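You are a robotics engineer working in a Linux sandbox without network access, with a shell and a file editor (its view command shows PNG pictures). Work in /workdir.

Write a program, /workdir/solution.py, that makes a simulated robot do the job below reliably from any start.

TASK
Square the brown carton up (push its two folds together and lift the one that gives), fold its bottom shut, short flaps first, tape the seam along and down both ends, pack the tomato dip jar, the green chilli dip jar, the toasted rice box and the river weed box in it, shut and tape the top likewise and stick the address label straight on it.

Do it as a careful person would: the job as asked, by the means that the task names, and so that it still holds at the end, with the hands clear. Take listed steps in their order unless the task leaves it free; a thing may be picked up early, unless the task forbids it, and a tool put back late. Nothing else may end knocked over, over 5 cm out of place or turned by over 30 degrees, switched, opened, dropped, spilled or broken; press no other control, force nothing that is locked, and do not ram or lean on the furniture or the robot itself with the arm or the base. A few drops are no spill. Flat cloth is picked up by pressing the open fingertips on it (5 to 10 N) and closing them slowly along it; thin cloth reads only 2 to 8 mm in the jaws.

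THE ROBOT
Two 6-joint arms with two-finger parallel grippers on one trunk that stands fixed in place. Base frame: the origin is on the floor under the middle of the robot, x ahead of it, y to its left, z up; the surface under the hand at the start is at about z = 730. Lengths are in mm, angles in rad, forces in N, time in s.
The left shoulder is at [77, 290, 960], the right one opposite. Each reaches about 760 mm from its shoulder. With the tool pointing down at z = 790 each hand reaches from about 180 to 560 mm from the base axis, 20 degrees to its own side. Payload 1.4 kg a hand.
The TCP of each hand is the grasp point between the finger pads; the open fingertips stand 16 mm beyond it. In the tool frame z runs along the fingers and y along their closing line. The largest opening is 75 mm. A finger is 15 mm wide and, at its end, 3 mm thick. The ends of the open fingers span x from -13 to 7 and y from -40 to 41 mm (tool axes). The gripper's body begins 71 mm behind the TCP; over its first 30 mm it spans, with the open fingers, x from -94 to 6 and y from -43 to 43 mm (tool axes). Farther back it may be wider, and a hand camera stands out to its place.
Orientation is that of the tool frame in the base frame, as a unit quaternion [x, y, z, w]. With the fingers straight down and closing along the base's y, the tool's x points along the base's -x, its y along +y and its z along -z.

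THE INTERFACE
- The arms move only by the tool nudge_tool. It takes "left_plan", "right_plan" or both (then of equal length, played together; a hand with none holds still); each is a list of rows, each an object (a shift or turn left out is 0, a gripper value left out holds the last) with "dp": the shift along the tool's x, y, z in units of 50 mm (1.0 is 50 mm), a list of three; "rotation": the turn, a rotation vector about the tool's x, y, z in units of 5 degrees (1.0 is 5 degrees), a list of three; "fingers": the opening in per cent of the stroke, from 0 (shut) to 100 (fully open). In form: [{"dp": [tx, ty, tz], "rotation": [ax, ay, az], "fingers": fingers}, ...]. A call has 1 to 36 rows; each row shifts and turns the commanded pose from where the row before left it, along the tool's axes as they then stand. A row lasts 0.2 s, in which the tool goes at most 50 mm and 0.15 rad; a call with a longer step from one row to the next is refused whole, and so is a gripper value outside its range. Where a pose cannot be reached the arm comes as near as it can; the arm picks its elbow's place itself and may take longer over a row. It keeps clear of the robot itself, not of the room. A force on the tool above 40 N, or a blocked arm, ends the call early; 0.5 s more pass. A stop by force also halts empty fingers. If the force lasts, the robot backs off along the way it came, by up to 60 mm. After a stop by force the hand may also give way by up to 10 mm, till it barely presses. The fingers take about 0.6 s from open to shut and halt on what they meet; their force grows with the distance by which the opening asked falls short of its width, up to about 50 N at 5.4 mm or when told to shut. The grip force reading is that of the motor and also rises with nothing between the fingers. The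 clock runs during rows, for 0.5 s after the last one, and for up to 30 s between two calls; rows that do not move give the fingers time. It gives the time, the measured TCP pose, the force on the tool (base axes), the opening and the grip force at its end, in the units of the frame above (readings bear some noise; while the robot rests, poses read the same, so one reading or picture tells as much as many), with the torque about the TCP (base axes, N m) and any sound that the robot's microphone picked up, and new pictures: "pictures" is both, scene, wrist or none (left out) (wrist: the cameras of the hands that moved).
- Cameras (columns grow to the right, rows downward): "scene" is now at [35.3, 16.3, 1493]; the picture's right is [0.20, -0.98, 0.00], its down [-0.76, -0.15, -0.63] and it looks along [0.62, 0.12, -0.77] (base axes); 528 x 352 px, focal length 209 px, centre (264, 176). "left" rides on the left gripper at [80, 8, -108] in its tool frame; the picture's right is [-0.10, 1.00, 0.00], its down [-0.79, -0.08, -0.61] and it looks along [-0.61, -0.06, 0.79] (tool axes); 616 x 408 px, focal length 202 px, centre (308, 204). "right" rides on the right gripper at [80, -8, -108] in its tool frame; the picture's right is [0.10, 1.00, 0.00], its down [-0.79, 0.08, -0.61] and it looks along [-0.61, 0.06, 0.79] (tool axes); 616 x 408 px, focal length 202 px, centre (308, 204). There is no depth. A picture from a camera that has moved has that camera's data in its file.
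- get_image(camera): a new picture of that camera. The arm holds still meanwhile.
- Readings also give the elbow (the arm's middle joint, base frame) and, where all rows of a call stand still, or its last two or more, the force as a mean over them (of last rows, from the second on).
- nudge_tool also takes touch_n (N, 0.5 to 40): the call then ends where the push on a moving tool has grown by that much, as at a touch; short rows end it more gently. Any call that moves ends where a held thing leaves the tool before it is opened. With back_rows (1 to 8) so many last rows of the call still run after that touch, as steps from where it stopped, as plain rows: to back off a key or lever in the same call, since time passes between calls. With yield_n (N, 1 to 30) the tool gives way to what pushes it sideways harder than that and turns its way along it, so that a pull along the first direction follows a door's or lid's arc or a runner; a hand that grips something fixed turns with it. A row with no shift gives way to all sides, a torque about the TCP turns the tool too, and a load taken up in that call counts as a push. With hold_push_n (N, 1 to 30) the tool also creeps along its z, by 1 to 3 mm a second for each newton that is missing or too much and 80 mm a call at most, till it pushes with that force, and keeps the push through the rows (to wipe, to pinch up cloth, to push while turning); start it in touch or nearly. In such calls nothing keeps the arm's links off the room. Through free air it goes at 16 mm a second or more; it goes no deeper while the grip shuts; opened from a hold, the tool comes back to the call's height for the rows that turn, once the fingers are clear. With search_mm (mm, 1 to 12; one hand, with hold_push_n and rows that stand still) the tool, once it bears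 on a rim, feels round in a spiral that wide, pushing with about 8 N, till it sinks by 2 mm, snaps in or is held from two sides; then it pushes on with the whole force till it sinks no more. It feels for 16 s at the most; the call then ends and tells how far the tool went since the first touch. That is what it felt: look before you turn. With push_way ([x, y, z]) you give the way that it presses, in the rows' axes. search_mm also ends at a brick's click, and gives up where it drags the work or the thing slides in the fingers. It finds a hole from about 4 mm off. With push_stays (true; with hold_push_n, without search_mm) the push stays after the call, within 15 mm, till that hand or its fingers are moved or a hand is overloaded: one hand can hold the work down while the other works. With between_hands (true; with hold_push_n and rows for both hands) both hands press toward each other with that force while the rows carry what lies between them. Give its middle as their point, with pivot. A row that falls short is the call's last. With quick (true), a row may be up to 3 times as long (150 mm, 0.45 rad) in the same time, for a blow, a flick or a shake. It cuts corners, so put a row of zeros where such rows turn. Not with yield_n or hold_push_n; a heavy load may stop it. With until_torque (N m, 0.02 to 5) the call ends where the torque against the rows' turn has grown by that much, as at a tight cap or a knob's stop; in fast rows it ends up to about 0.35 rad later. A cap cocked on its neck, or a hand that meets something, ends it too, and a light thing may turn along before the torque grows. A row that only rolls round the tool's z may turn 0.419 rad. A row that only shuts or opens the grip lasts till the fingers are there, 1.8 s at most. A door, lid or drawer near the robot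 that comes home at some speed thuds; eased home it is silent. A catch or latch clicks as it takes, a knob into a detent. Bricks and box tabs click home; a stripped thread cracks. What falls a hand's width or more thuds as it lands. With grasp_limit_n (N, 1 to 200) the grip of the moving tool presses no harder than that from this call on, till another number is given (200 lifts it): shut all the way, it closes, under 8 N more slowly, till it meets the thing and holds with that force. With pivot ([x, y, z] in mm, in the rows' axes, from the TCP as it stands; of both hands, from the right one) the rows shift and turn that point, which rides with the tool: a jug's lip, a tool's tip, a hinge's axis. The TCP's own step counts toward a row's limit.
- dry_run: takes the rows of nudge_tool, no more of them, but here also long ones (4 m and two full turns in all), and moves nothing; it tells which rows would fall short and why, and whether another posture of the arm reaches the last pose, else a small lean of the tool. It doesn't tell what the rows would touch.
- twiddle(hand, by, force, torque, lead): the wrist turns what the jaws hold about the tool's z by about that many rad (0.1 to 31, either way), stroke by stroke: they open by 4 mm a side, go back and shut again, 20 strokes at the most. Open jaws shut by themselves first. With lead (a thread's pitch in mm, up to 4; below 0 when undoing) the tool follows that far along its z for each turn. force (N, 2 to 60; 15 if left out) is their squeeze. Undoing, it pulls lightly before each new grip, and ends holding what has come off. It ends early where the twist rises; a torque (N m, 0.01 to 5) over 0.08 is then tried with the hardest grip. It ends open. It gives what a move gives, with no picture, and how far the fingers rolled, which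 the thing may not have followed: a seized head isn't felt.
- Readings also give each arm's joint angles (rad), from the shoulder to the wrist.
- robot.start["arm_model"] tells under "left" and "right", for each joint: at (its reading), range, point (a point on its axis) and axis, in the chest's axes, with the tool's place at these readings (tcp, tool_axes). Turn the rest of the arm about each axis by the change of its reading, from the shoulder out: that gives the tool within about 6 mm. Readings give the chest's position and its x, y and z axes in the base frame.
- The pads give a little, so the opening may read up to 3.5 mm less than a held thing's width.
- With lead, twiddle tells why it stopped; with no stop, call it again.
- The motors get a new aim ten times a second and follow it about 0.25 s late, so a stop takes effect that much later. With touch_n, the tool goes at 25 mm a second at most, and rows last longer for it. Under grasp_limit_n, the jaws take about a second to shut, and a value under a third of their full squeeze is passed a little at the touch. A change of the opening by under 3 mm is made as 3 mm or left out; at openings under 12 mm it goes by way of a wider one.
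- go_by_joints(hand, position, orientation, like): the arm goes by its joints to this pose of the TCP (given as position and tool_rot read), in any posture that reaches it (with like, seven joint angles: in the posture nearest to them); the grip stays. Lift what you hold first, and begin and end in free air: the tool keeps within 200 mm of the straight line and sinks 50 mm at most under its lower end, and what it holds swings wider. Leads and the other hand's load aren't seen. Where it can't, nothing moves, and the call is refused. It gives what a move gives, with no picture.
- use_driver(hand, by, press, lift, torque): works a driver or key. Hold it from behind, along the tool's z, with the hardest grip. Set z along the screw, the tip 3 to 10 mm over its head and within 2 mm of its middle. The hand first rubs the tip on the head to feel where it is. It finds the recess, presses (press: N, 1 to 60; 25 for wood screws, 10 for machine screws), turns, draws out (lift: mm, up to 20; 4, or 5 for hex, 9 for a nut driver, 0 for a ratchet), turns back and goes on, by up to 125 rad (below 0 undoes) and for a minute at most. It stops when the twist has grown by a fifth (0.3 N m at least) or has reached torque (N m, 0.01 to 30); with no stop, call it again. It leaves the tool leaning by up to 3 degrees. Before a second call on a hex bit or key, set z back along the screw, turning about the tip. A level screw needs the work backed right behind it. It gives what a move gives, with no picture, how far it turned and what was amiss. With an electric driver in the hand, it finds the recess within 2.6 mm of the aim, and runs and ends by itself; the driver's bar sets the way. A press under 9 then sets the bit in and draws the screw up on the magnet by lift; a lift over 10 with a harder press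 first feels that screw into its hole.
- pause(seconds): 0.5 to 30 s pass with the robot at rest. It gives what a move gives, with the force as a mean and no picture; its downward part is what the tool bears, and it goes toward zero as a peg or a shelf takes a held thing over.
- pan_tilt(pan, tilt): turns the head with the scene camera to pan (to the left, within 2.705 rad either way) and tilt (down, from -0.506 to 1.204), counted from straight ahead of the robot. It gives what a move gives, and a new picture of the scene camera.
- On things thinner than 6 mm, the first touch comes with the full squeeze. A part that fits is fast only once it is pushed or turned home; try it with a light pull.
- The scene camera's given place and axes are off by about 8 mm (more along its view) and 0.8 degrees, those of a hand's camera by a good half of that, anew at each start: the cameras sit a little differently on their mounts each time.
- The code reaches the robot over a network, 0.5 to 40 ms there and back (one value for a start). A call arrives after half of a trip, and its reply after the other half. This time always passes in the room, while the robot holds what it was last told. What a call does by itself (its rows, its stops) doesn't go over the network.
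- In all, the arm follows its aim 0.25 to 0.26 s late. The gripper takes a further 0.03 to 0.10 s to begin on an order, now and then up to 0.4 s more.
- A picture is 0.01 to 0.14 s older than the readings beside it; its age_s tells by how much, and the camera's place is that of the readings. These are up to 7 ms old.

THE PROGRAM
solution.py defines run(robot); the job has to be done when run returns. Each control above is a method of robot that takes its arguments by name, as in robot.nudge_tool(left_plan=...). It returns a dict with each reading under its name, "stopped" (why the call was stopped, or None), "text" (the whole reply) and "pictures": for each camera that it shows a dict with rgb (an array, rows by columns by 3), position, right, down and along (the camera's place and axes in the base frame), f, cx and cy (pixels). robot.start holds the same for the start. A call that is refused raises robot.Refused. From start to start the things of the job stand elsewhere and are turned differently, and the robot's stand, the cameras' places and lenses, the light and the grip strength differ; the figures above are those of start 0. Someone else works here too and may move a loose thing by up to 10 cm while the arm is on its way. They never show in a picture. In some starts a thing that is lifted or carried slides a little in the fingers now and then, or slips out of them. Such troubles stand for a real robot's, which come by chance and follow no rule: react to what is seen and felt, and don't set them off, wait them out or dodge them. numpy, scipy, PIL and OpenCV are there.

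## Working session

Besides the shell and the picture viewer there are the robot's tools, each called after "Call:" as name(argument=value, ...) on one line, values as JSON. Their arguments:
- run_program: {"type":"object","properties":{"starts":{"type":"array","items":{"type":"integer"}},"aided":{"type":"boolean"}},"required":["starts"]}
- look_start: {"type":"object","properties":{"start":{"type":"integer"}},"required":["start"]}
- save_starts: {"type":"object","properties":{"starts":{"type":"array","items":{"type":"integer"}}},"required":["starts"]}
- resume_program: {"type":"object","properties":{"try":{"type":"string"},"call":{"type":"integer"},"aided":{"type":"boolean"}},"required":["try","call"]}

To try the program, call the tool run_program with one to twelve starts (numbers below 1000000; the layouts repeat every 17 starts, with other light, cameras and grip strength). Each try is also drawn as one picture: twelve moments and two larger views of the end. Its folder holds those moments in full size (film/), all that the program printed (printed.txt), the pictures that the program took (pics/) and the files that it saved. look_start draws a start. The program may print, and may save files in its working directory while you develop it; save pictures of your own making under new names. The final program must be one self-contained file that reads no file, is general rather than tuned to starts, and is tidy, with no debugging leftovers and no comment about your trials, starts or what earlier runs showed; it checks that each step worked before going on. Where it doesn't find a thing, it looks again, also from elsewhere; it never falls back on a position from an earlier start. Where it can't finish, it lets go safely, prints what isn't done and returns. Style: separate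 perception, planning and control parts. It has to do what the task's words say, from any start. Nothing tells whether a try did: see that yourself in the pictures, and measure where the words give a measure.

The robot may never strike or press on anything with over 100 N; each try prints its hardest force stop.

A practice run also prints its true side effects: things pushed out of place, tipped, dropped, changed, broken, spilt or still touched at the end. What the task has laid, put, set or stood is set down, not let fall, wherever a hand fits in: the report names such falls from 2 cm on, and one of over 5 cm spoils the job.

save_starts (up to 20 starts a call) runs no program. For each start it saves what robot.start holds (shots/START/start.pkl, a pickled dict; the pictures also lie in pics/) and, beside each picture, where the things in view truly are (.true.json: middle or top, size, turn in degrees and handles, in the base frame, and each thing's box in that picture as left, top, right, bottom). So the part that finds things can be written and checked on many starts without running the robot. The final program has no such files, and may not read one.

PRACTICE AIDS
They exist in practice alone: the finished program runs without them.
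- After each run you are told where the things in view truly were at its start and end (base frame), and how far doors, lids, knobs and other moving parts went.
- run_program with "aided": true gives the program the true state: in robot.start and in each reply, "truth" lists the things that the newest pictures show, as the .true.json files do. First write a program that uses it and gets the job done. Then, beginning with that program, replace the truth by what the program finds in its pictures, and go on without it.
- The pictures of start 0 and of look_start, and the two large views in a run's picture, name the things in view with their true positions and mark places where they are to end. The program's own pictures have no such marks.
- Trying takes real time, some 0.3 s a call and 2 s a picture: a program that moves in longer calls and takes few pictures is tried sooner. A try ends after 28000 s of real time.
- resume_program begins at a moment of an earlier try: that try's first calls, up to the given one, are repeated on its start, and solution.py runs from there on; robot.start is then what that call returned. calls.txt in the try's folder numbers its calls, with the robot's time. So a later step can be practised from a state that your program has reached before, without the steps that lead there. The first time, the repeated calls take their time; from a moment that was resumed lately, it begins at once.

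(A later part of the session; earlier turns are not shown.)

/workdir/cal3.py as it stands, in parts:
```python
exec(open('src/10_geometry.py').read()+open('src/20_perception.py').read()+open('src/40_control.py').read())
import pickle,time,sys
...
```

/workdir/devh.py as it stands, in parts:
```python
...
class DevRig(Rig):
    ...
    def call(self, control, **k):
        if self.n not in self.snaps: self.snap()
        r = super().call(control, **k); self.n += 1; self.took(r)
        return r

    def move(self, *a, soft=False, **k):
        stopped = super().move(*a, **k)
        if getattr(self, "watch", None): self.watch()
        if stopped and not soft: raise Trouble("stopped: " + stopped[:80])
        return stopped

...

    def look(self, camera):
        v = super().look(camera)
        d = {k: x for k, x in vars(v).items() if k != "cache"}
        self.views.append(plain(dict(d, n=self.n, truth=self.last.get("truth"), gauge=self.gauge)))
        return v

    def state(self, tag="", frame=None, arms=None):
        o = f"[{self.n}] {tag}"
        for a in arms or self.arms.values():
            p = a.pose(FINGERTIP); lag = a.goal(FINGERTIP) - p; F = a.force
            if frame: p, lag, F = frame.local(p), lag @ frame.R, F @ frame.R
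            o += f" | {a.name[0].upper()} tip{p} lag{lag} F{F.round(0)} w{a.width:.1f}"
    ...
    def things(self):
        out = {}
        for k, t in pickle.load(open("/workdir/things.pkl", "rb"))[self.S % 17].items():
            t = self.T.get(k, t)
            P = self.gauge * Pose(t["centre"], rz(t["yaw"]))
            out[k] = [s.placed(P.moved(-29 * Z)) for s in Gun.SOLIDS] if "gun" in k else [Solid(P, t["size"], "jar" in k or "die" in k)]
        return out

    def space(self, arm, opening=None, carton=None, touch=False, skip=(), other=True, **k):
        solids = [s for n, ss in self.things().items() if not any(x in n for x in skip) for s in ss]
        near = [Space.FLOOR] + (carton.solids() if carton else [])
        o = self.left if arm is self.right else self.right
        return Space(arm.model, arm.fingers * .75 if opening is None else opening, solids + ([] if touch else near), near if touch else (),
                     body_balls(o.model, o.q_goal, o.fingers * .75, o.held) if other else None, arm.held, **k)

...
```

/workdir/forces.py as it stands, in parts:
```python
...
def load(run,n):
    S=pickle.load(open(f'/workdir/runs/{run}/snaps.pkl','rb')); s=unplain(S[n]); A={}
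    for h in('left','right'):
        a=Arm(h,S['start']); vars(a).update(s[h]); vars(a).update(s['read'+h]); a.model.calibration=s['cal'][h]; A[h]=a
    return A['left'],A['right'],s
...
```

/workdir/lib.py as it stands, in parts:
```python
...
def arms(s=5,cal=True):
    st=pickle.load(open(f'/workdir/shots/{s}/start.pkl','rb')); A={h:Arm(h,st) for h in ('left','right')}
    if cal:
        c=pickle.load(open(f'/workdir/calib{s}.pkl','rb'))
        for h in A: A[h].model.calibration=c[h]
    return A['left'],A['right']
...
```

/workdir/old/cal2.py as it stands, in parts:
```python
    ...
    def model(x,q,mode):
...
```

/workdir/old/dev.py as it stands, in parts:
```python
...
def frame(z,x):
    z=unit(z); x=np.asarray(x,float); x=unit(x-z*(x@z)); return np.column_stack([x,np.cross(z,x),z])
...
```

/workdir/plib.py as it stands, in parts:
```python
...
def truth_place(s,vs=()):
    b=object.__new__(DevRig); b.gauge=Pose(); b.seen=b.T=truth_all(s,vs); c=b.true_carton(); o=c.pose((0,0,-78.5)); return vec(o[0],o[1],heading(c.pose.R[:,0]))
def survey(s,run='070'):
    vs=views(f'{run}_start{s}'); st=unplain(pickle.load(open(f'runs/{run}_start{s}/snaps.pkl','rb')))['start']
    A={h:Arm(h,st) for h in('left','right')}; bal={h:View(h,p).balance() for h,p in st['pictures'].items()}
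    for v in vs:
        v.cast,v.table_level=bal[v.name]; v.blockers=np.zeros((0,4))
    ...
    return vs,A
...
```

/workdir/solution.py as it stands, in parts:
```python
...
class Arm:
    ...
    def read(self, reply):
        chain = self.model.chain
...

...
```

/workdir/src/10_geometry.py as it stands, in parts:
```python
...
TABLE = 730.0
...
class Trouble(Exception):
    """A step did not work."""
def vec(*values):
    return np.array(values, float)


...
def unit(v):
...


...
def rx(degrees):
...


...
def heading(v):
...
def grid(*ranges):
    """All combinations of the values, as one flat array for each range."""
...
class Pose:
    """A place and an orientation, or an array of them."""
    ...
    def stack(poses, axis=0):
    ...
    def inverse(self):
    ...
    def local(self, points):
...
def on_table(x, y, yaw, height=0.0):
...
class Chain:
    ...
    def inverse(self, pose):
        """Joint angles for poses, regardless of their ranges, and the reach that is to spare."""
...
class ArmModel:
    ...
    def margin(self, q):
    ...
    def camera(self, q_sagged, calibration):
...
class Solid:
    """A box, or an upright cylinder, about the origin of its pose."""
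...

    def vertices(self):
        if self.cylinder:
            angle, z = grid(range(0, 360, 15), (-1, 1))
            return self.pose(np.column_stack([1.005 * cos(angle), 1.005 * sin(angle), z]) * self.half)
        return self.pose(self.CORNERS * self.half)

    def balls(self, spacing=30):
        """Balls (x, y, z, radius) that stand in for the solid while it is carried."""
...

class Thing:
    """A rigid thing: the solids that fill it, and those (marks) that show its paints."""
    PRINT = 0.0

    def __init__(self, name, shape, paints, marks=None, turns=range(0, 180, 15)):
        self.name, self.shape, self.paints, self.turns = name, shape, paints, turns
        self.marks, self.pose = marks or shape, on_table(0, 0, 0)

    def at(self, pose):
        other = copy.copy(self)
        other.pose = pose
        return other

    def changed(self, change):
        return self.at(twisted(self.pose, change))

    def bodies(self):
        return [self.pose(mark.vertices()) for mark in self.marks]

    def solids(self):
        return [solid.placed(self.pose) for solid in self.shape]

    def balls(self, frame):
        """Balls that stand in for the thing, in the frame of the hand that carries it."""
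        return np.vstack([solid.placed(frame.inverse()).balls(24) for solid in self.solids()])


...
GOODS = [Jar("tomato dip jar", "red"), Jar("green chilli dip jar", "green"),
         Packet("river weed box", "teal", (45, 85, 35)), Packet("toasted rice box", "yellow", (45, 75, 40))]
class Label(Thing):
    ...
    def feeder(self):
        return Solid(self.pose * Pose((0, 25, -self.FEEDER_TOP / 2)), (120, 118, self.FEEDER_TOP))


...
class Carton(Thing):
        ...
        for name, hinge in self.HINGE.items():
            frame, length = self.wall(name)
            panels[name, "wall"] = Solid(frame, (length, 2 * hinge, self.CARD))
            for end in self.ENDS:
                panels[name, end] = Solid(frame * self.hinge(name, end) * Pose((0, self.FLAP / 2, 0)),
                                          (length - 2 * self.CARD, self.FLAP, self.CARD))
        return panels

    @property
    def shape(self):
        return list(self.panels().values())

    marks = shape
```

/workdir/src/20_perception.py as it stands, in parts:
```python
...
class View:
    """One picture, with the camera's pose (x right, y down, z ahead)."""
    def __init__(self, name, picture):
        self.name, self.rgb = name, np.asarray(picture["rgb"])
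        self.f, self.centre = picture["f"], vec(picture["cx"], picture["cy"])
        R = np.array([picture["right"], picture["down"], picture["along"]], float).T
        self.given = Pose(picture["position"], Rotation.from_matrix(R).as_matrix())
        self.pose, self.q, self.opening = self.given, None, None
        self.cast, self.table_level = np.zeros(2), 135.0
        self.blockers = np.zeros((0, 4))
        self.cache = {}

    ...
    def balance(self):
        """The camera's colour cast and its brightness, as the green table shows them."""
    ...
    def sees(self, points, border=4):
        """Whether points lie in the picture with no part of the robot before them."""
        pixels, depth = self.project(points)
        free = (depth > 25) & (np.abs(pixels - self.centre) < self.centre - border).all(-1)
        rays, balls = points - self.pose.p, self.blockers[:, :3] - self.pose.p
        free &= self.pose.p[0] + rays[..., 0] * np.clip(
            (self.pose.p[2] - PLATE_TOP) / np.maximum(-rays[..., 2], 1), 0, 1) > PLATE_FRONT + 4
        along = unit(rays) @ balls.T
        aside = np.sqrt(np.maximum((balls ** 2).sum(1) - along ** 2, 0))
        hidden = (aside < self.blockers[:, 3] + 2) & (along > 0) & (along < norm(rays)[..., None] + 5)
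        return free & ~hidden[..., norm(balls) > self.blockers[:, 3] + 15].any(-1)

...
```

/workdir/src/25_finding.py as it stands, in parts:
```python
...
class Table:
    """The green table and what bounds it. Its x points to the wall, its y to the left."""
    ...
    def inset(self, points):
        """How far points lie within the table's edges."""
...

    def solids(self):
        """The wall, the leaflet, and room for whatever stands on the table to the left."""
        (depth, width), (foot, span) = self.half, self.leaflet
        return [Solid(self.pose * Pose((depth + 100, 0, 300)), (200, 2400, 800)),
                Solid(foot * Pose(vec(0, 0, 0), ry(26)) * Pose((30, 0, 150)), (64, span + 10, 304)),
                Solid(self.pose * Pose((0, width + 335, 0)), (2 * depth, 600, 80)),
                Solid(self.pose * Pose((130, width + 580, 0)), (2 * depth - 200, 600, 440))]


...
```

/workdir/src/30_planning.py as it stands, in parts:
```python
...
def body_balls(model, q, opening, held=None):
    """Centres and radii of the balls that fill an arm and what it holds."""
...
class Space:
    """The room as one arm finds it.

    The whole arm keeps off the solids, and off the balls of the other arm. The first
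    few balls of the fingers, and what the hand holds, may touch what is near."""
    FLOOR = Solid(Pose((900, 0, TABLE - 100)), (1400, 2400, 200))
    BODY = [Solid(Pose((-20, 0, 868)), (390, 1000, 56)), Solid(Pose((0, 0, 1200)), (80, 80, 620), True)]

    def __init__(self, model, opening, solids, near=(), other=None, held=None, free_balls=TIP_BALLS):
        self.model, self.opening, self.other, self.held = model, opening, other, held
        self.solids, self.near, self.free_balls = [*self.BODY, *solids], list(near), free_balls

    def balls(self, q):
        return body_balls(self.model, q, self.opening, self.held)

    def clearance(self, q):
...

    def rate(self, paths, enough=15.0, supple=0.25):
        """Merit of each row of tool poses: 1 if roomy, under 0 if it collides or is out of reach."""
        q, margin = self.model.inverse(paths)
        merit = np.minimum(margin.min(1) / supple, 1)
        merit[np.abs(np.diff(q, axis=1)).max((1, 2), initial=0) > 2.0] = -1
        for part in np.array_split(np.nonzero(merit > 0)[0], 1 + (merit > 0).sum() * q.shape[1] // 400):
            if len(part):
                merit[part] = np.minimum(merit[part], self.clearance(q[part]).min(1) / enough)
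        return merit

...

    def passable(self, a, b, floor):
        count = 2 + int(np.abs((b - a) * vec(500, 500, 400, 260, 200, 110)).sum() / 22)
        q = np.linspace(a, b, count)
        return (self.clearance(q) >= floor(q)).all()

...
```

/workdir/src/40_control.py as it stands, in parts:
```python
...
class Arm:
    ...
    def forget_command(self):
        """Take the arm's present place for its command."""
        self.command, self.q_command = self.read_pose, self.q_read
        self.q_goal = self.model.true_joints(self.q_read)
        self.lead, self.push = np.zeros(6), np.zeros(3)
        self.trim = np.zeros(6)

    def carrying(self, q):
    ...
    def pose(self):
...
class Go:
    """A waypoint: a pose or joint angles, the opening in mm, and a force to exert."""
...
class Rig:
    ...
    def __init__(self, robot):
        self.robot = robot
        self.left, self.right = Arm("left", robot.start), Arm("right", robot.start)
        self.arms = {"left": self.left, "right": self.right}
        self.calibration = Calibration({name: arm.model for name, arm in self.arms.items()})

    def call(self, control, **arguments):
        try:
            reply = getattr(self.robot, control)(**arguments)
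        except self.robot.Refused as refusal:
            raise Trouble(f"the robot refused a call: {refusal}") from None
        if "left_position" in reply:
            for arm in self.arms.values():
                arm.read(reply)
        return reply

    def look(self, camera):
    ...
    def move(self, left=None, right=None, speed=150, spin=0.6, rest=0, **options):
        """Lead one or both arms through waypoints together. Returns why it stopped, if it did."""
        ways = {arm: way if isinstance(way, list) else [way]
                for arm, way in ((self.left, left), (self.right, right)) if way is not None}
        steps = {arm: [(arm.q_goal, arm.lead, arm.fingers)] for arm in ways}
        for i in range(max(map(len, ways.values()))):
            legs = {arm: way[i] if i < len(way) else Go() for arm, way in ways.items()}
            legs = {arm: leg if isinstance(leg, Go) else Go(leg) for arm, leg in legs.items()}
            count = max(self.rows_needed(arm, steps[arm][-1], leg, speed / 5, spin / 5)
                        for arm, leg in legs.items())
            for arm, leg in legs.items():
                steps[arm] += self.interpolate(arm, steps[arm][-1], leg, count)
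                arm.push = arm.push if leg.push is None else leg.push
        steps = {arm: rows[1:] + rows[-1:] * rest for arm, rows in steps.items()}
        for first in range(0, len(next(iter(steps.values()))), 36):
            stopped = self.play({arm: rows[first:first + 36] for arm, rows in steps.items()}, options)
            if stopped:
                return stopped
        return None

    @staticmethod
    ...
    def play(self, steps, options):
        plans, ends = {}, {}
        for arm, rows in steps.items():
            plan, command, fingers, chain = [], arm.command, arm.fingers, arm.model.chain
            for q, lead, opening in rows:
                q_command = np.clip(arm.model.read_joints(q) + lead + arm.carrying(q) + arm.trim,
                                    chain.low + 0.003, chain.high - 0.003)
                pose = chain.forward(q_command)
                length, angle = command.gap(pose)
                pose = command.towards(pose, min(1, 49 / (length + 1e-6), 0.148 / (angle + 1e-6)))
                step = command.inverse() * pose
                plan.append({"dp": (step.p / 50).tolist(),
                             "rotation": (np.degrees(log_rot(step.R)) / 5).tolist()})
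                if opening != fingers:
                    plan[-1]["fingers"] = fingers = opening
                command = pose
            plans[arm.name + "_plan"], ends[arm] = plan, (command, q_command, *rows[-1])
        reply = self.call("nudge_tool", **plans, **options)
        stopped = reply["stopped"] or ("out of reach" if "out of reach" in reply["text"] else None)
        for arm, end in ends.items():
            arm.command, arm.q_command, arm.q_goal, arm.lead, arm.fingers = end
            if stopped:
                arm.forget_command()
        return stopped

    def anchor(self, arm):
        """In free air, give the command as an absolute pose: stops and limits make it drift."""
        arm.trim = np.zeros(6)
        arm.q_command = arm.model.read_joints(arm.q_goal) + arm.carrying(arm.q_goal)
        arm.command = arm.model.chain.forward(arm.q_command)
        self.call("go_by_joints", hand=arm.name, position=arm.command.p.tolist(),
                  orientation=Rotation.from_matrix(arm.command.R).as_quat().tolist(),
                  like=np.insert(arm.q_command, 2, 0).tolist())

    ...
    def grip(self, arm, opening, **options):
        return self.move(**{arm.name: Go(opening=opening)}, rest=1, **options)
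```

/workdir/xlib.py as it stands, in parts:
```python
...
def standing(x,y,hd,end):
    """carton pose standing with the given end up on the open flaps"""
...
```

```bash
cd /workdir && for r in 015 016 017 018 019; do echo "#### $r"; python - $r <<'E'
import sys,glob,re
f=glob.glob(f'runs/{sys.argv[1]}_*/solution.py')[0]; s=open(f).read()
i=s.rfind('RESUME=') ; j=s.rfind('def main')
print(s[min(i,j) if i>0 and j-i<3000 else j:])
E
cat runs/${r}_*/printed.txt | cut -c1-210 | head -24; done
```

```text
#### 015
def main(b):
    C=b.load_calibration(); L,R=b.left,b.right
    RL=C.R@level(vec(.37,0,-.93),-Y); RR=C.R@level(vec(-.37,0,-.93),-Y); RV=C.R@axes(-Z,-Y)
    tl=lambda x,z: tip_pose(C((x,0,z)),RL); tr=lambda x,z,r=RR: tip_pose(C((x,0,z)),r)
    b.move(left=Go(b.ik(L,tl(-160,80)),0),right=Go(b.ik(R,tr(265,80,RV)),0))
    b.move(right=[tr(265,5,RV),tr(222,5,RV),tr(235,10,RV)],speed=60); b.state('shifted',C)
    C=C*Pose((-33,0,0))
    b.move(left=tl(-118,10),right=tr(268,10)); b.settle(L,R); b.state('above',C)
    b.move(left=tl(-118,-6),right=tr(268,-6),speed=30); b.state(f'z',C)
    zl=C.local(L.pose(FINGERTIP))[2]; zr=C.local(R.pose(FINGERTIP))[2]
    b.move(left=tl(-118,zl+.5),right=tr(268,zr+7.5),speed=30); b.settle(R,within=.5); b.state('level',C)
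    b.move(left=tl(-101,zl+.5),right=tr(251,zr+7.5),speed=30); b.state('in',C)
    b.look('right');b.peek(); b.mem.update(C=C,RL=RL,RR=RR)

[2] shifted | L tip[-162.6   -0.3   79.3] lag[2.6 0.3 0.7] F[-1.  0.  1.] w0.0 | R tip[233.1  -1.5   8.1] lag[1.9 1.5 1.9] F[-0. -1. -1.] w0.0
[6] above | L tip[-116.6    0.2   10.1] lag[-1.4 -0.2 -0.1] F[ 0.  2. -1.] w0.0 | R tip[268.3   0.    9.1] lag[-0.3 -0.1  0.9] F[-0. -2.  0.] w0.0
[7] z | L tip[-116.1    0.5   -1.5] lag[-1.9 -0.5 -4.5] F[-1. -2.  3.] w0.0 | R tip[267.6   2.4  -1.2] lag[ 0.4 -2.4 -4.8] F[2. 2. 1.] w0.0
[11] level | L tip[-116.4    0.1   -1.6] lag[-1.6 -0.1  0.6] F[1. 0. 0.] w0.0 | R tip[268.3   0.4   8.6] lag[-0.3 -0.4 -2.3] F[ 0.  0. -0.] w0.0
[12] in | L tip[-103.2    1.    -2.6] lag[ 2.2 -1.   1.6] F[-2. -2.  2.] w0.0 | R tip[255.4   1.3   7.6] lag[-4.4 -1.3 -1.3] F[2. 3. 0.] w0.0
   C[ 434. -102.  732.] yaw-83.0 tilt0 Bt=0 Bw=178 Ft=0 Lb=0 Lt=0 Lw=2 Rb=-0 Rw=2 
calls 14
#### 016
RESUME=('015_start5',14)
def main(b):
    L,R=b.left,b.right; C,RL,RR=[b.mem[k] for k in('C','RL','RR')]
    tl=lambda x,z: tip_pose(C((x,0,z)),RL); tr=lambda x,z,r=RR: tip_pose(C((x,0,z)),r)
    ex=C.R[:,0]
    for F,z in ((3,7),(6,10),(9,20),(12,25),(15,25),(18,25),(22,25),(26,25)):
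        b.move(left=Go(tl(-103,-1.5),push=F*ex-.5*Z),right=Go(tr(255,z),push=-F*ex+.5*Z),speed=60); b.state(f'F{F}',C); b.peek()
        if max(np.linalg.norm(a.lag) for a in (L,R))>20: break
    b.look('left');b.look('right')

[15] F3 | L tip[-103.3    1.4   -1.4] lag[ 0.3 -1.4 -0.1] F[-3. -0.  1.] w0.0 | R tip[255.8   0.4   9.4] lag[-0.8 -0.4 -2.4] F[ 3.  1. -1.] w0.0
   C[ 434. -102.  733.] yaw-83.0 tilt0 Bb=0 Bt=0 Bw=178 Fb=0 Ft=0 Lb=0 Lt=0 Lw=2 
[17] F6 | L tip[-104.5    1.5   -1.9] lag[ 1.5 -1.5  0.4] F[-6. -0.  0.] w0.0 | R tip[256.8   1.5  12.4] lag[-1.8 -1.5 -2.4] F[ 4. -2. -1.] w0.0
   C[ 434. -102.  734.] yaw-83.0 tilt1 Bb=0 Bt=0 Bw=178 Fb=0 Ft=0 Lb=0 Lt=0 Lw=2 
[19] F9 | L tip[-105.9    0.8   -2.5] lag[ 2.9 -0.8  1. ] F[-9.  2.  0.] w0.0 | R tip[257.3   0.7  19.8] lag[-2.3 -0.7  0.2] F[ 8. -3. -0.] w0.0
   C[ 434. -102.  736.] yaw-83.0 tilt2 Bb=0 Bt=0 Bw=178 Fb=-0 Ft=0 Lb=0 Lt=0 Lw=2 
[21] F12 | L tip[-108.     0.1   -3.4] lag[ 5.  -0.1  1.9] F[-15.  -2.  -1.] w0.0 | R tip[256.3   0.1  28.7] lag[-1.3 -0.1 -3.7] F[13.  0.  0.] w0.0
   C[ 434. -102.  732.] yaw-83.0 tilt0 Bb=0 Bt=0 Bw=169 Fb=-0 Ft=0 Lb=0 Lt=0 Lw=11 Rb=-0 
[23] F15 | L tip[-109.2   -1.    -4.1] lag[6.2 1.  2.6] F[-14.   1.   2.] w0.0 | R tip[257.    0.6  32.4] lag[-2.  -0.6 -7.4] F[14. -1.  2.] w0.0
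   C[ 434. -102.  732.] yaw-83.0 tilt0 Bb=0 Bt=0 Bw=167 Fb=-0 Ft=0 Lb=0 Lt=0 Lw=13 Rb=-0 
[25] F18 | L tip[-111.2   -1.7   -5.4] lag[8.2 1.7 3.9] F[-19.  -0.   1.] w0.0 | R tip[256.9   1.   36.1] lag[ -1.9  -1.  -11.1] F[18. -2.  1.] w0.0
   C[ 433. -102.  732.] yaw-83.0 tilt0 Bb=0 Bt=0 Bw=166 Fb=0 Ft=0 Lb=0 Lt=0 Lw=14 Rb=-0 
   >> stops so far: 1
   STOP stopped in row 3 (left hand): the arm was blocked (hand on something outside); the commanded pose is now the measured one
[27] F22 | L tip[-102.8    1.    -1.5] lag[0. 0. 0.] F[-4. -0.  5.] w0.0 | R tip[258.1   3.   38. ] lag[0. 0. 0.] F[-0. -0.  1.] w0.0
   C[ 434. -103.  732.] yaw-83.0 tilt0 Bb=0 Bt=0 Bw=178 Fb=-0 Ft=-0 Lb=0 Lt=0 Lw=2 
   >> stops so far: 1
[29] F26 | L tip[ 46.5  -1.3 115.3] lag[-149.5    1.3 -116.8] F[ 1.  1. -1.] w0.0 | R tip[ 97.5 -27.1 100.2] lag[157.5  27.1 -75.2] F[0. 0. 1.] w0.0
   C[ 439. -131.  732.] yaw-84.0 tilt0 Bb=0 Bt=0 Bw=178 Fb=-0 Ft=-0 Lb=0 Lt=0 Lw=2 
calls 32
#### 017
RESUME=('016_start5',22)
def main(b):
    L,R=b.left,b.right; C,RL,RR=[b.mem[k] for k in('C','RL','RR')]
    tl=lambda x,z: tip_pose(C((x,0,z)),RL); tr=lambda x,z,r=RR: tip_pose(C((x,0,z)),r)
    ex=C.R[:,0]
    arc=lambda t,d=0: tr(106+d+150*np.cos(np.radians(t)),.5+150*np.sin(np.radians(t)))
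    for F,ts in ((6,(14,20)),(3,(30,40)),(2,(50,60)),(1.5,(70,80)),(1,(90,)),(1,(100,))):
        b.move(left=[Go(tl(-103,-1.5),push=F*ex-.5*Z) for t in ts],right=[Go(arc(t),push=-F*ex) for t in ts],speed=80); b.state(f'F{F} {ts[-1]}',C); b.peek()
    b.look('left');b.look('right')
    b.move(right=Go(arc(100,60),push=0*Z),left=Go(tl(-103,-1.5),push=0*Z),speed=30); b.peek(); b.call('pause',seconds=5); b.peek()

[23] F6 20 | L tip[-104.3    1.4   -1.8] lag[ 1.3 -1.4  0.3] F[-5.  1.  1.] w0.0 | R tip[251.8  -1.   53.3] lag[-4.8  1.  -1.5] F[ 7. -0. -0.] w0.0
   C[ 433. -102.  740.] yaw-83.0 tilt4 Bb=0 Bt=0 Bw=170 Fb=-0 Lb=0 Lt=0 Lw=10 Rb=-0 Rw=10 
[25] F3 40 | L tip[-103.     1.8   -1.5] lag[-0.  -1.8 -0. ] F[-3. -1.  2.] w0.0 | R tip[241.8   5.6  98.7] lag[-20.9  -5.6  -1.8] F[7. 1. 1.] w0.0
   C[435. -99. 754.] yaw-82.0 tilt12 Bb=0 Bt=0 Bw=171 Fb=-0 Lb=0 Lt=0 Lw=9 Rb=-0 Rw=9 
[27] F2 60 | L tip[-102.9    2.4   -1.1] lag[-0.1 -2.4 -0.4] F[-2. -1.  2.] w0.0 | R tip[214.6  12.  135.3] lag[-33.6 -12.   -4.9] F[5. 2. 3.] w0.0
   C[ 437. -100.  747.] yaw-81.0 tilt8 Bb=0 Bt=0 Bw=144 Fb=-0 Lb=0 Lt=0 Lw=36 Rb=-0 Rw=36 
[29] F1.5 80 | L tip[-102.7    2.4   -1. ] lag[-0.3 -2.4 -0.5] F[-1.  0.  2.] w0.0 | R tip[139.3   2.6 151.4] lag[-7.3 -2.6 -3.1] F[3. 1. 1.] w0.0
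   C[ 435. -102.  734.] yaw-83.0 tilt0 Bb=0 Bt=0 Bw=102 Fb=-0 Lb=0 Lt=0 Lw=78 Rb=-0 Rw=78 
[31] F1 90 | L tip[-102.8    2.1   -1.3] lag[-0.2 -2.1 -0.2] F[-1.  0.  1.] w0.0 | R tip[115.    1.6 153.3] lag[-9.  -1.6 -2.8] F[4. 3. 1.] w0.0
   C[ 435. -103.  733.] yaw-83.0 tilt1 Bb=0 Bt=0 Bw=92 Fb=0 Lb=0 Lt=2 Lw=88 Rb=-0 Rw=88 
[33] F1 100 | L tip[-103.     2.1   -1.4] lag[-0.  -2.1 -0.1] F[-2. -0.  2.] w0.0 | R tip[ 94.6  -0.9 150.9] lag[-14.6   0.9  -2.7] F[4. 1. 1.] w0.0
   C[ 435. -128.  736.] yaw-84.0 tilt1 Bb=0 Bt=0 Bw=74 Fb=0 Lb=0 Lt=4 Lw=106 Rb=-0 Rw=106 
   C[ 434. -104.  732.] yaw-83.0 tilt0 Bb=0 Bt=0 Bw=130 Fb=0 Lb=0 Lt=2 Lw=50 Rb=-0 Rt=-0 Rw=50 
   C[ 434. -104.  732.] yaw-83.0 tilt0 Bb=0 Bt=0 Bw=136 Lb=0 Lt=2 Lw=44 Rb=-0 Rt=-0 Rw=44 
calls 40
#### 018
RESUME=('017_start5',32)
def main(b):
    L,R=b.left,b.right; C,RL,RR=[b.mem[k] for k in('C','RL','RR')]
    tl=lambda x,z: tip_pose(C((x,0,z)),RL); tr=lambda x,z,r=RR: tip_pose(C((x,0,z)),r)
    ex=C.R[:,0]
    arc=lambda t,d=0,h=0: tr(106+d+150*np.cos(np.radians(t)),.5+h+150*np.sin(np.radians(t)))
    b.move(right=Go(arc(92),push=-2*ex-5*Z)); b.state('press',C); b.peek()
    b.move(left=[Go(tl(-112,0),push=0*Z),tl(-170,100),tl(-220,220)]); b.peek()
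    b.look('right')
    for t in (105,120,135):
        b.move(right=Go(arc(t),push=-1*ex-5*Z),speed=60); b.state(f'{t}',C); b.peek()
    b.move(right=Go(arc(135,0,90),push=0*Z),speed=40); b.peek(); b.call('pause',seconds=5); b.peek()

[33] press | L tip[-103.1    2.    -1.4] lag[ 0.1 -2.  -0.1] F[-3.  1.  2.] w0.0 | R tip[114.7   2.8 152.1] lag[-13.9  -2.8  -1.7] F[ 5. -1.  6.] w0.0
   C[ 434. -104.  733.] yaw-83.0 tilt1 Bb=0 Bt=0 Bw=92 Fb=0 Lb=0 Lt=2 Lw=88 Rb=-0 Rw=88 
   C[426. -30. 732.] yaw-82.0 tilt0 Bb=0 Bt=0 Bw=148 Fb=0 Lb=0 Lt=1 Lw=32 Rb=-0 Rw=32 
[38] 105 | L tip[-218.8    1.2  216. ] lag[-1.2 -1.2  4. ] F[-0. -2. -1.] w0.0 | R tip[ 68.5   1.6 137.3] lag[-1.3 -1.6  8. ] F[ 0. -1.  0.] w0.0
   C[426. -30. 732.] yaw-82.0 tilt0 Bb=0 Bt=0 Bw=148 Fb=0 Lb=0 Lw=32 Rb=-0 Rt=-0 Rw=32 
[40] 120 | L tip[-218.7    1.2  216.1] lag[-1.3 -1.2  3.9] F[-0.  0.  0.] w0.0 | R tip[ 32.2   0.7 122.9] lag[-1.2 -0.7  7.5] F[ 1. -2.  0.] w0.0
   C[426. -30. 732.] yaw-82.0 tilt0 Bb=0 Bt=0 Bw=148 Fb=0 Lb=0 Lw=32 Rb=-0 Rt=-0 Rw=32 
[42] 135 | L tip[-218.6    1.8  216.3] lag[-1.4 -1.8  3.6] F[ 0.  1. -1.] w0.0 | R tip[ 2.5  1.2 98. ] lag[-2.6 -1.2  8.5] F[ 1. -1.  0.] w0.0
   C[426. -30. 732.] yaw-82.0 tilt0 Bb=0 Bt=0 Bw=148 Fb=0 Lb=0 Lw=32 Rb=-0 Rt=-0 Rw=32 
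   C[426. -30. 732.] yaw-82.0 tilt0 Bb=0 Bt=0 Bw=148 Lb=0 Lt=1 Lw=32 Rb=-0 Rt=-0 Rw=32 
   C[426. -30. 732.] yaw-82.0 tilt0 Bb=0 Bt=0 Bw=148 Lb=0 Lt=1 Lw=32 Rb=-0 Rt=-0 Rw=32 
calls 47
#### 019
RESUME=('017_start5',34)
def main(b):
    L,R=b.left,b.right; C,RL,RR=[b.mem[k] for k in('C','RL','RR')]
    tl=lambda x,z: tip_pose(C((x,0,z)),RL); tr=lambda x,z,r=RR: tip_pose(C((x,0,z)),r)
    ex=C.R[:,0]
    b.move(right=Go(tr(90,135),push=-1*ex-3*Z),speed=40); b.state('press',C); b.peek()
    b.move(right=Go(tr(90,115),push=-3*Z),speed=40); b.state('press',C); b.peek()
    b.move(left=[Go(tl(-140,15),push=0*Z),tl(-190,100),tl(-240,220)]); b.peek()
    for z in (80,50,20):
        b.move(right=Go(tr(90,z)),speed=60); b.state(f'{z}',C); b.peek()
    b.move(right=Go(tr(100,190),push=0*Z),speed=30); b.peek(); b.call('pause',seconds=5); b.peek(); b.call('pause',seconds=25); b.peek()

[35] press | L tip[-103.2    2.8   -1.4] lag[ 0.2 -2.8 -0.1] F[-3. -2.  3.] w0.0 | R tip[ 91.2  -1.7 147.6] lag[ -1.2   1.7 -12.6] F[3. 1. 6.] w0.0
   C[ 435. -130.  735.] yaw-84.0 tilt2 Bb=0 Bt=0 Bw=72 Fb=0 Lb=0 Lt=4 Lw=108 Rb=-0 Rt=-0 Rw=108 
[37] press | L tip[-103.7    3.    -1.3] lag[ 0.7 -3.  -0.2] F[-3.  0.  2.] w0.0 | R tip[ 84.   2. 139.] lag[  6.  -2. -24.] F[1. 0. 7.] w0.0
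   C[ 436. -144.  738.] yaw-85.0 tilt3 Bb=0 Bt=0 Bw=60 Fb=0 Lb=0 Lt=4 Lw=120 Rb=-0 Rt=-0 Rw=120 
   C[ 436. -144.  732.] yaw-85.0 tilt0 Bb=0 Bt=0 Bw=63 Fb=0 Lb=0 Lt=1 Lw=117 Rb=-0 Rt=-0 Rw=117 
[41] 80 | L tip[-238.3    1.6  214. ] lag[-1.7 -1.6  6. ] F[-0.  1.  0.] w0.0 | R tip[90.4  2.1 84.2] lag[-0.4 -2.1 -4.2] F[ 1. -0.  2.] w0.0
   C[ 436. -150.  732.] yaw-84.0 tilt0 Bb=0 Bt=0 Bw=49 Fb=0 Lt=1 Lw=131 Rb=-0 Rt=-0 Rw=131 
[43] 50 | L tip[-238.3    1.6  214.1] lag[-1.7 -1.6  5.9] F[-1. -0. -1.] w0.0 | R tip[90.9  3.3 69.9] lag[ -0.9  -3.3 -19.9] F[ 0. -1.  7.] w0.0
   C[ 436. -150.  732.] yaw-84.0 tilt0 Bb=0 Bt=0 Bw=45 Fb=0 Lt=1 Lw=135 Rb=-0 Rt=-0 Rw=135 
[45] 20 | L tip[-238.3    1.6  214.1] lag[-1.7 -1.6  5.9] F[-1. -0. -0.] w0.0 | R tip[94.8  4.5 66.3] lag[ -4.8  -4.5 -46.3] F[ 4. -1. 18.] w0.0
   C[ 436. -149.  732.] yaw-84.0 tilt0 Bb=0 Bt=0 Bw=45 Fb=0 Lt=1 Lw=135 Rb=-0 Rt=-0 Rw=135 
   C[ 429. -108.  732.] yaw-83.0 tilt0 Bb=0 Bt=0 Bw=93 Fb=0 Lb=-0 Lt=1 Lw=87 Rb=-0 Rt=-0 Rw=87 
   C[ 429. -108.  732.] yaw-83.0 tilt0 Bb=0 Bt=0 Bw=93 Fb=0 Lb=-0 Lt=1 Lw=87 Rb=-0 Rt=-0 Rw=87 
   C[ 429. -108.  732.] yaw-83.0 tilt0 Bb=0 Bt=0 Bw=93 Fb=0 Lb=-0 Lt=1 Lw=87 Rb=-0 Rt=-0 Rw=87 
calls 52
```

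```bash
cd /workdir && python - <<'E'
from plib import *
T=pickle.load(open('things.pkl','rb'))
for s in range(9):
    vs,A=survey(s); tb=Table(vs[2]); y=heading(tb.pose.R[:,0])
    near=tb.pose(vec(-tb.half[0],0,0))
    print(s,tb.pose.p[:2].round(0),round(y),tb.half.round(0),'near',near[:2].round(0),'leaflet',tb.pose.local(tb.leaflet[0].p)[:2].round(0),round(tb.leaflet[1]), 'label',tb.pose.local(vec(*T[s]['address label']['centre']))[:2].round(0),T[s]['address label']['yaw'],'carton',tb.pose.local(np.r_[truth_place(s)[:2],0])[:2].round(0),truth_place(s)[2].round(0))
for s in range(17): print(s,vec(*T[s]['address label']['centre'])[:2],T[s]['address label']['yaw'],end='; ')
E
grep -h -i "table\|gun" runs/070_start3/*.txt | head; ls runs/070_start3
```

```text
0 [ 574. -186.] 0 [322. 398.] near [ 252. -186.] leaflet [110.   8.] 436 label [ 82. 323.] -94.0 carton [-119.   59.] -115.0
1 [ 632. -230.] 0 [326. 400.] near [ 306. -228.] leaflet [124.  -7.] 444 label [ 12. 304.] -97.0 carton [-176.   71.] -71.0
2 [ 474. -224.] -45 [324. 409.] near [245.   5.] leaflet [126.  57.] 444 label [ -5. 285.] -135.0 carton [-148.   51.] -134.0
3 [ 630. -188.] 0 [322. 396.] near [ 308. -188.] leaflet [122.   6.] 428 label [-13. 284.] -82.0 carton [-107.   51.] -83.0
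4 [ 684. -230.] 0 [328. 402.] near [ 356. -230.] leaflet [ 76. -58.] 440 label [  6. 278.] -82.0 carton [-180.  105.] -82.0
5 [ 669. -184.] -1 [326. 400.] near [ 343. -179.] leaflet [130. -38.] 432 label [ 63. 317.] -97.0 carton [-228.   50.] -83.0
6 [ 686. -220.] 1 [334. 407.] near [ 352. -225.] leaflet [130.  -7.] 448 label [ 29. 293.] -90.0 carton [-177.   56.] -94.0
7 [ 618. -242.] 0 [324. 401.] near [ 294. -240.] leaflet [126.  -7.] 436 label [ 24. 326.] -97.0 carton [-171.   70.] -102.0
8 [ 636. -173.] 1 [320. 393.] near [ 316. -178.] leaflet [125.  -5.] 432 label [ 63. 289.] -74.0 carton [-89.  31.] -124.0
0 [656. 137.] -94.0; 1 [646.  74.] -97.0; 2 [672. -19.] -135.0; 3 [617.  96.] -82.0; 4 [690.  48.] -82.0; 5 [736. 132.] -97.0; 6 [710.  74.] -90.0; 7 [644.  84.] -97.0; 8 [695. 117.] -74.0; 9 [660. 124.] -90.0; 10 [589.  92.] -86.0; 11 [669. 131.] -85.0; 12 [687. 130.] -91.0; 13 [732. 130.] -88.0; 14 [660. 124.] -90.0; 15 [641. 170.] -91.0; 16 [611. 111.] -91.0; calls.txt
film
film.png
pics
printed.txt
snaps.pkl
solution.py
views.pkl
```

```bash
cd /workdir && cat runs/040*/printed.txt runs/041*/printed.txt | cut -c1-170 | grep -v "^\[2[0-9][0-9]\] *|" | head -48; python - <<'E'
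import pickle
st=pickle.load(open('/workdir/shots/5/start.pkl','rb')); print([k for k in st if k!='pictures'])
E
grep -h "heard" runs/054*/printed.txt | sort | uniq -c
```

```text
[213] released box [435. -84. 854.] X [   4. -100.   -0.] Y [   0.    0. -100.] shear 89 Rb=73 Bb=-7 Lb=85
hold 75.0 -80.0 0.0 0.0 0.56
   width 2.6
[221]  box [433. -85. 854.] X [   4. -100.   -0.] Y [   0.    0. -100.] shear 89 Rb=73 Bb=-7 Lb=85
right right p s r 20.0 0.0 -30.0 m 1.0 d [ 29.6  17.1 -94. ] x [-45.5 -84.  -29.6] slope 0.58
[227] goal 89 at 104 rho 43 f 7.4 k 0.27 shift [-0.4 -0.8  0. ] lag [ 7.7  5.2 13.4] F [ 1. -1.  2.]
[228] down box [432. -85. 854.] X [   4. -100.    0.] Y [   0.   -0. -100.] shear 89 Rb=102 Bb=-7 Lb=85
[230] 25 box [433. -87. 854.] X [   3. -100.   -0.] Y [  -0.    0. -100.] shear 90 Fb=22 Rb=102 Bb=-7 Lb=85
[232] 50 box [431. -87. 854.] X [   1. -100.   -0.] Y [  -0.    0. -100.] shear 91 Fb=46 Rb=102 Bb=-7 Lb=86
[234] 75 box [429. -85. 854.] X [   3. -100.    0.] Y [   0.   -0. -100.] shear 89 Fb=72 Ft=4 Rb=103 Bb=-7 Lb=89
[236] up box [429. -85. 854.] X [   3. -100.    0.] Y [   0.   -0. -100.] shear 89 Fb=72 Ft=4 Rb=88 Bb=-7 Lb=89
right back p s r 20.0 -20.0 -60.0 m 0.91 d [ 10.5  45.7 -88.3] x [  9.2 -88.9 -44.9] slope 0.37
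[242] goal 9 at 16 rho 41 f 3.7 k 0.11 shift [-2.  3.  0.] lag [8.8 0.9 9.5] F [3. 0. 1.]
[243] goal 32 at 27 rho 45 f 5.1 k 0.11 shift [-8.   5.5  0. ] lag [-1.8  2.5  4.9] F [ 6. -1.  2.]
[244] goal 43 at 34 rho 43 f 6.4 k 0.11 shift [-13.5   7.7   0. ] lag [-8.8  4.5  4.2] F [ 7. -1.  4.]
[245] goal 50 at 37 rho 42 f 7.6 k 0.12 shift [-14.9   8.1   0. ] lag [-15.8   6.8   2.3] F [ 6. -2.  4.]
[246]  box [407. -79. 852.] X [  -8. -100.   -0.] Y [   3.    0. -100.] shear 88 Fb=76 Rb=88 Bb=21 Lb=89 Lt=4
[247] goal 53 at 40 rho 43 f 8.8 k 0.12 shift [-14.8   8.1   0. ] lag [-17.6   6.2   0.7] F [ 8. -1.  6.]
[248] goal 56 at 55 rho 44 f 10.0 k 0.13 shift [-15.1   8.2   0. ] lag [-10.    5.7   5.8] F [ 6. -1.  4.]
[249] goal 71 at 64 rho 46 f 11.3 k 0.15 shift [-14.2   8.    0. ] lag [-13.4   5.   -2.7] F [ 6. -0. 12.]
[250] goal 80 at 66 rho 38 f 12.8 k 0.17 shift [-13.9   7.8   0. ] lag [-22.6   3.2  -6.4] F [ 4.  0. 14.]
[251]  box [406. -79. 852.] X [  -8. -100.   -0.] Y [   3.   -0. -100.] shear 88 Fb=77 Rb=88 Bb=55 Lb=89 Lt=4
[252] goal 82 at 65 rho 37 f 14.4 k 0.17 shift [-14.   8.   0.] lag [-23.6   2.6  -8.1] F [ 5.  0. 14.]
[253] goal 81 at 66 rho 37 f 16.2 k 0.17 shift [-13.9   8.2   0. ] lag [-23.1   2.6  -6.6] F [ 5.  0. 16.]
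[254] goal 82 at 68 rho 36 f 17.0 k 0.18 shift [-13.7   7.9   0. ] lag [-23.8   2.6  -6.9] F [ 4. -0. 16.]
[255] goal 84 at 66 rho 35 f 17.0 k 0.18 shift [-14.    8.1   0. ] lag [-25.1   2.6  -8.9] F [ 4.  0. 16.]
[256]  box [406. -78. 851.] X [  -8. -100.    0.] Y [   3.   -0. -100.] shear 88 Fb=77 Rb=88 Bb=55 Bt=-2 Lb=89 Lt=4
[257] goal 82 at 68 rho 35 f 17.0 k 0.18 shift [-13.7   8.1   0. ] lag [-24.7   2.5  -6.6] F [ 4. -1. 16.]
[258] goal 84 at 68 rho 36 f 17.0 k 0.18 shift [-13.6   8.    0. ] lag [-24.2   2.8  -8.1] F [ 5. -2. 17.]
[259] goal 84 at 67 rho 35 f 17.0 k 0.18 shift [-13.6   8.1   0. ] lag [-24.9   2.5  -8.9] F [ 4. -0. 16.]
[260] goal 83 at 64 rho 35 f 17.0 k 0.17 shift [-13.8   8.2   0. ] lag [-25.6   2.5  -8.8] F [ 2.  0. 16.]
[261]  box [406. -78. 851.] X [  -8. -100.   -0.] Y [   3.   -0. -100.] shear 88 Fb=77 Rb=88 Bb=56 Bt=-2 Lb=89 Lt=4
[262] goal 80 at 64 rho 35 f 17.0 k 0.17 shift [-14.2   8.5   0. ] lag [-25.1   2.2  -6.2] F [ 5. -0. 16.]
[263] goal 80 at 63 rho 34 f 17.0 k 0.16 shift [-14.5   8.4   0. ] lag [-26.    2.2  -6.4] F [ 5. -1. 15.]
[264] goal 79 at 64 rho 34 f 17.0 k 0.16 shift [-14.4   8.4   0. ] lag [-26.    2.4  -5.4] F [ 4. -1. 14.]
[265] goal 80 at 64 rho 34 f 17.0 k 0.16 shift [-14.3   8.4   0. ] lag [-26.1   2.3  -5.6] F [ 5.  0. 15.]
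[266]  box [406. -78. 851.] X [  -8. -100.   -0.] Y [   3.   -0. -100.] shear 88 Fb=77 Rb=88 Bb=56 Bt=-2 Lb=89 Lt=4
[267] goal 80 at 64 rho 34 f 17.0 k 0.16 shift [-14.3   8.4   0. ] lag [-26.    2.3  -5.5] F [ 5.  1. 15.]
[268] goal 80 at 65 rho 34 f 17.0 k 0.17 shift [-14.1   8.7   0. ] lag [-25.4   2.3  -5.2] F [ 5. -1. 15.]
[269] down box [406. -78. 851.] X [  -8. -100.   -0.] Y [   3.   -0. -100.] shear 88 Fb=77 Rb=88 Bb=56 Bt=-2 Lb=89 Lt=4
[271] free box [404. -79. 852.] X [  -9. -100.   -0.] Y [   3.   -0. -100.] shear 88 Fb=76 Rb=88 Bb=31 Bt=-2 Lb=89 Lt=3
calls 271
[237]  box [429. -85. 854.] X [   3. -100.    0.] Y [   0.   -0. -100.] shear 89 Fb=72 Ft=4 Rb=88 Bb=-7 Lb=89
hold 75.0 -60.0 180.0 0.0 0.26
   width 2.8
[244]  box [427. -83. 854.] X [   2. -100.    0.] Y [   0.   -0. -100.] shear 88 Fb=73 Ft=3 Rb=88 Lb=89
[246]  box [425. -86. 858.] X [  -0. -100.   -1.] Y [   4.    1. -100.] shear 87 Fb=77 Ft=2 Rb=89 Bb=59 Lb=89
[248]  box [422. -85. 853.] X [  -0. -100.   -0.] Y [   1.    0. -100.] shear 87 Fb=77 Ft=7 Rb=89 Bb=60 Lb=89
['stopped', 'text', 'time', 'left_position', 'left_tool_rot', 'left_ft_force', 'left_moment', 'left_grip_width', 'left_grasp_force', 'left_joint angles', 'left_elbow', 'right_position', 'right_tool_rot', 'right_ft_force', 'right_moment', 'right_grip_width', 'right_grasp_force', 'right_joint angles', 'right_elbow', 'chest position', 'chest axes', 'head pan, tilt', 'arm_model']
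      2    >> heard: rip
      2    >> heard: rip, rip
      1    >> heard: snap
```

```bash
cd /workdir && mkdir -p old/src_071 && cp src/* devh.py xlib.py old/src_071/ && python - <<'E'
def sub(f,a,b):
    s=open(f).read(); assert s.count(a)==1,(f,a,s.count(a)); open(f,'w').write(s.replace(a,b))
g='src/10_geometry.py'
sub(g,'''    def vertices(self):
''','''    def hides(self, eye, points):
        """Whether the solid stands between an eye and each of some points."""
        start = self.pose.local(eye)
        way = self.pose.local(points) - start + 1e-9
        first, second = (-self.half - start) / way, (self.half - start) / way
        entry, leaving = np.minimum(first, second).max(-1), np.maximum(first, second).min(-1)
        return (entry < leaving) & (leaving > 0) & (entry < 0.98)

    def vertices(self):
''')
sub(g,'''class Thing:
    """A rigid thing''','''def block(xs, ys, zs):
    """The box that spans three ranges."""
    low, high = vec(xs, ys, zs).T
    return Solid(Pose((low + high) / 2), high - low)


def distance(solids, points):
    """The distance of each point from the nearest of some solids."""
    return np.min([solid.distance(points) for solid in solids] + [np.full(np.shape(points)[:-1], 500.0)], 0)


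class Thing:
    """A rigid thing''')
sub(g,'''    def __init__(self, name, shape, paints, marks=None''','''    def __init__(self, name, shape, paints=(), marks=None''')
sub(g,'''        return Solid(self.pose * Pose((0, 25, -self.FEEDER_TOP / 2)), (120, 118, self.FEEDER_TOP))''',
'''        return Thing("label feeder", [block((-60, 60), (-34, 84), (-self.FEEDER_TOP, 0))]).at(self.pose)''')
sub(g,'''    @property
    def shape(self):''','''    def standing(self, x, y, yaw, end, on_flaps):
        """The pose in which it stands with that end up, on its open flaps or on its shut end."""
        up = self.ENDS[end]
        height = self.HINGE["front"] + self.FLAP + 0.5 if on_flaps else self.HALF[1]
        return on_table(x, y, yaw, height) * Pose(R=rx(90 * up))

    def outline(self):
        """Points round the flat carton, in its frame."""
        x, y = grid(np.linspace(-105, 255, 9), np.linspace(-123, 123, 7))
        return np.column_stack([x, y, 0 * x + 6 - self.HALF[2]])[(np.abs(x - 75) > 179) | (np.abs(y) > 122)]

    @property
    def shape(self):''')
p='src/20_perception.py'
sub(p,"self.blockers = np.zeros((0, 4))\n","self.blockers, self.screens = np.zeros((0, 4)), []\n")
sub(p,'''with no part of the robot before them."""''','''with no screen and no part of the robot before them."""''')
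sub(p,'''        along = unit(rays) @ balls.T
''','''        for screen in self.screens:
            free &= ~screen.hides(self.pose.p, points)
        along = unit(rays) @ balls.T
''')
f='src/25_finding.py'
sub(f,'''    def solids(self):
        """The wall, the leaflet, and room for whatever stands on the table to the left."""''','''    def in_use(self, point):
        """Whether a point lies over the table and not behind the leaflet's foot."""
        (foot, span), local = self.leaflet, self.leaflet[0].local(point)
        return self.inset(point) > -15 and (local[0] < 30 or abs(local[1]) > span / 2)

    def solids(self):
        """The wall, the leaflet, and room for whatever stands on the table to the left."""''')
sub(f,"        (foot, span), local = self.leaflet, self.leaflet[0].local(point)\n","        local, span = self.leaflet[0].local(point), self.leaflet[1]\n")
open(f,'a').write('''

class World:
    """What is known of the room: the table, and the things by their names."""
    TOP = Thing("table", [block((200, 1600), (-1200, 1200), (-200, 0))])

    def __init__(self):
        self.table, self.things = None, {"table": self.TOP}

    def __getitem__(self, name):
        return self.things[name]

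    def put(self, thing):
        self.things[thing.name] = thing
        return thing

    def set_table(self, table):
        self.table = table
        self.put(Thing("surroundings", table.solids()).at(Pose()))

    def solids(self, *without):
        return [solid for name, thing in self.things.items() if name not in without for solid in thing.solids()]

    def goods(self):
        """The goods that are still on the table."""
        return [self.things[good.name] for good in GOODS if good.name in self.things]
''')
q='src/30_planning.py'
sub(q,'''    FLOOR = Solid(Pose((900, 0, TABLE - 100)), (1400, 2400, 200))
''','')
s=open(q).read(); a=s.index('    def rate(self'); b=s.index('    def passable')
s=s[:a]+s[b:]
s+='''

class Demand:
    """Rows of tool poses that an arm has to reach, with so much room (mm) and so much play (rad)."""

    def __init__(self, space, poses, room=15.0, play=0.25):
        self.space, self.room = space, room
        self.q, margin = space.model.inverse(Pose.stack(poses, 1))
        self.suppleness = np.minimum(margin.min(1) / play, 1)
        self.suppleness[np.abs(np.diff(self.q, axis=1)).max((1, 2), initial=0) > 2.0] = -1

    def roominess(self, rows):
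        return self.space.clearance(self.q[rows]).min(1) / self.room


def ranked(demands, cost, count=1):
    """The best few rows that meet all demands, each with its score: 1 at best, less its cost."""
    merit = np.min([demand.suppleness for demand in demands], 0)
    cost = np.broadcast_to(cost, merit.shape)
    order = np.nonzero((merit > 0) & np.isfinite(cost))[0]
    order, best = order[np.argsort((cost - merit)[order], kind="stable")], []
    for first in range(0, len(order), 60):
        rows = order[first:first + 60]
        if len(best) == count and (merit - cost)[rows[0]] <= best[-1][1]:
            break
        for demand in demands:
            if len(rows):
                merit[rows] = np.minimum(merit[rows], demand.roominess(rows))
                rows = rows[merit[rows] > 0]
        best = sorted(best + list(zip(rows, (merit - cost)[rows])), key=lambda pair: -pair[1])[:count]
    return best


def choose(what, demands, cost):
    for row, _ in ranked(demands, cost):
        return row
    raise Trouble(f"no way was found to {what}")
'''
open(q,'w').write(s)
c='src/40_control.py'
s=open(c).read(); a=s.index('    def look(self'); b=s.index('    def move(self')
s=s[:a]+'''    def look(self, camera):
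        view = View(camera, self.call("get_image", camera=camera)["pictures"][camera])
        if camera in self.arms:
            view.q, view.opening = self.arms[camera].q_flexed, self.arms[camera].width
        view.pose = self.calibration.camera(view)
        view.cast, view.table_level = self.balances[camera]
        view.blockers = np.vstack([np.column_stack(body_balls(arm.model, arm.q, arm.width, arm.held))
                                   for arm in self.arms.values()])
        return view

'''+s[b:]
open(c,'w').write(s)
sub(c,'''for name, arm in self.arms.items()})
''','''for name, arm in self.arms.items()})
        self.balances = {name: View(name, picture).balance() for name, picture in robot.start["pictures"].items()}
        self.heard = ""
''')
sub(c,'''                arm.read(reply)
        return reply''','''                arm.read(reply)
        self.heard += "".join(line for line in reply["text"].splitlines() if line.startswith("heard"))
        return reply''')
sub(c,'''together. Returns why it stopped, if it did."""''','''together."""''')
sub(c,'''            stopped = self.play({arm: rows[first:first + 36] for arm, rows in steps.items()}, options)
            if stopped:
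                return stopped
        return None
''','''            self.play({arm: rows[first:first + 36] for arm, rows in steps.items()}, options)
''')
sub(c,'''                arm.forget_command()
        return stopped
''','''                arm.forget_command()
        if stopped:
            raise Trouble(f"a move ended early: {stopped}")
''')
sub(c,'''        self.lead, self.push = np.zeros(6), np.zeros(3)
        self.trim = np.zeros(6)
''','''        self.lead, self.push = np.zeros(6), np.zeros(3)
        self.trim, self.adrift = np.zeros(6), True
''')
sub(c,'''        arm.trim = np.zeros(6)
        arm.q_command =''','''        arm.trim, arm.adrift = np.zeros(6), False
        arm.q_command =''')
sub(c,"        return self.move(**{arm.name: Go(opening=opening)}, rest=1, **options)","        self.move(**{arm.name: Go(opening=opening)}, rest=1, **options)")
E
grep -n "def call" -A12 src/40_control.py | head -20
```

```text
88:    def call(self, control, **arguments):
89-        try:
90-            reply = getattr(self.robot, control)(**arguments)
91-        except self.robot.Refused as refusal:
92-            raise Trouble(f"the robot refused a call: {refusal}") from None
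93-        if "left_position" in reply:
94-            for arm in self.arms.values():
95-                arm.read(reply)
96-        self.heard += "".join(line for line in reply["text"].splitlines() if line.startswith("heard"))
97-        return reply
98-
99-    def look(self, camera):
100-        view = View(camera, self.call("get_image", camera=camera)["pictures"][camera])
```

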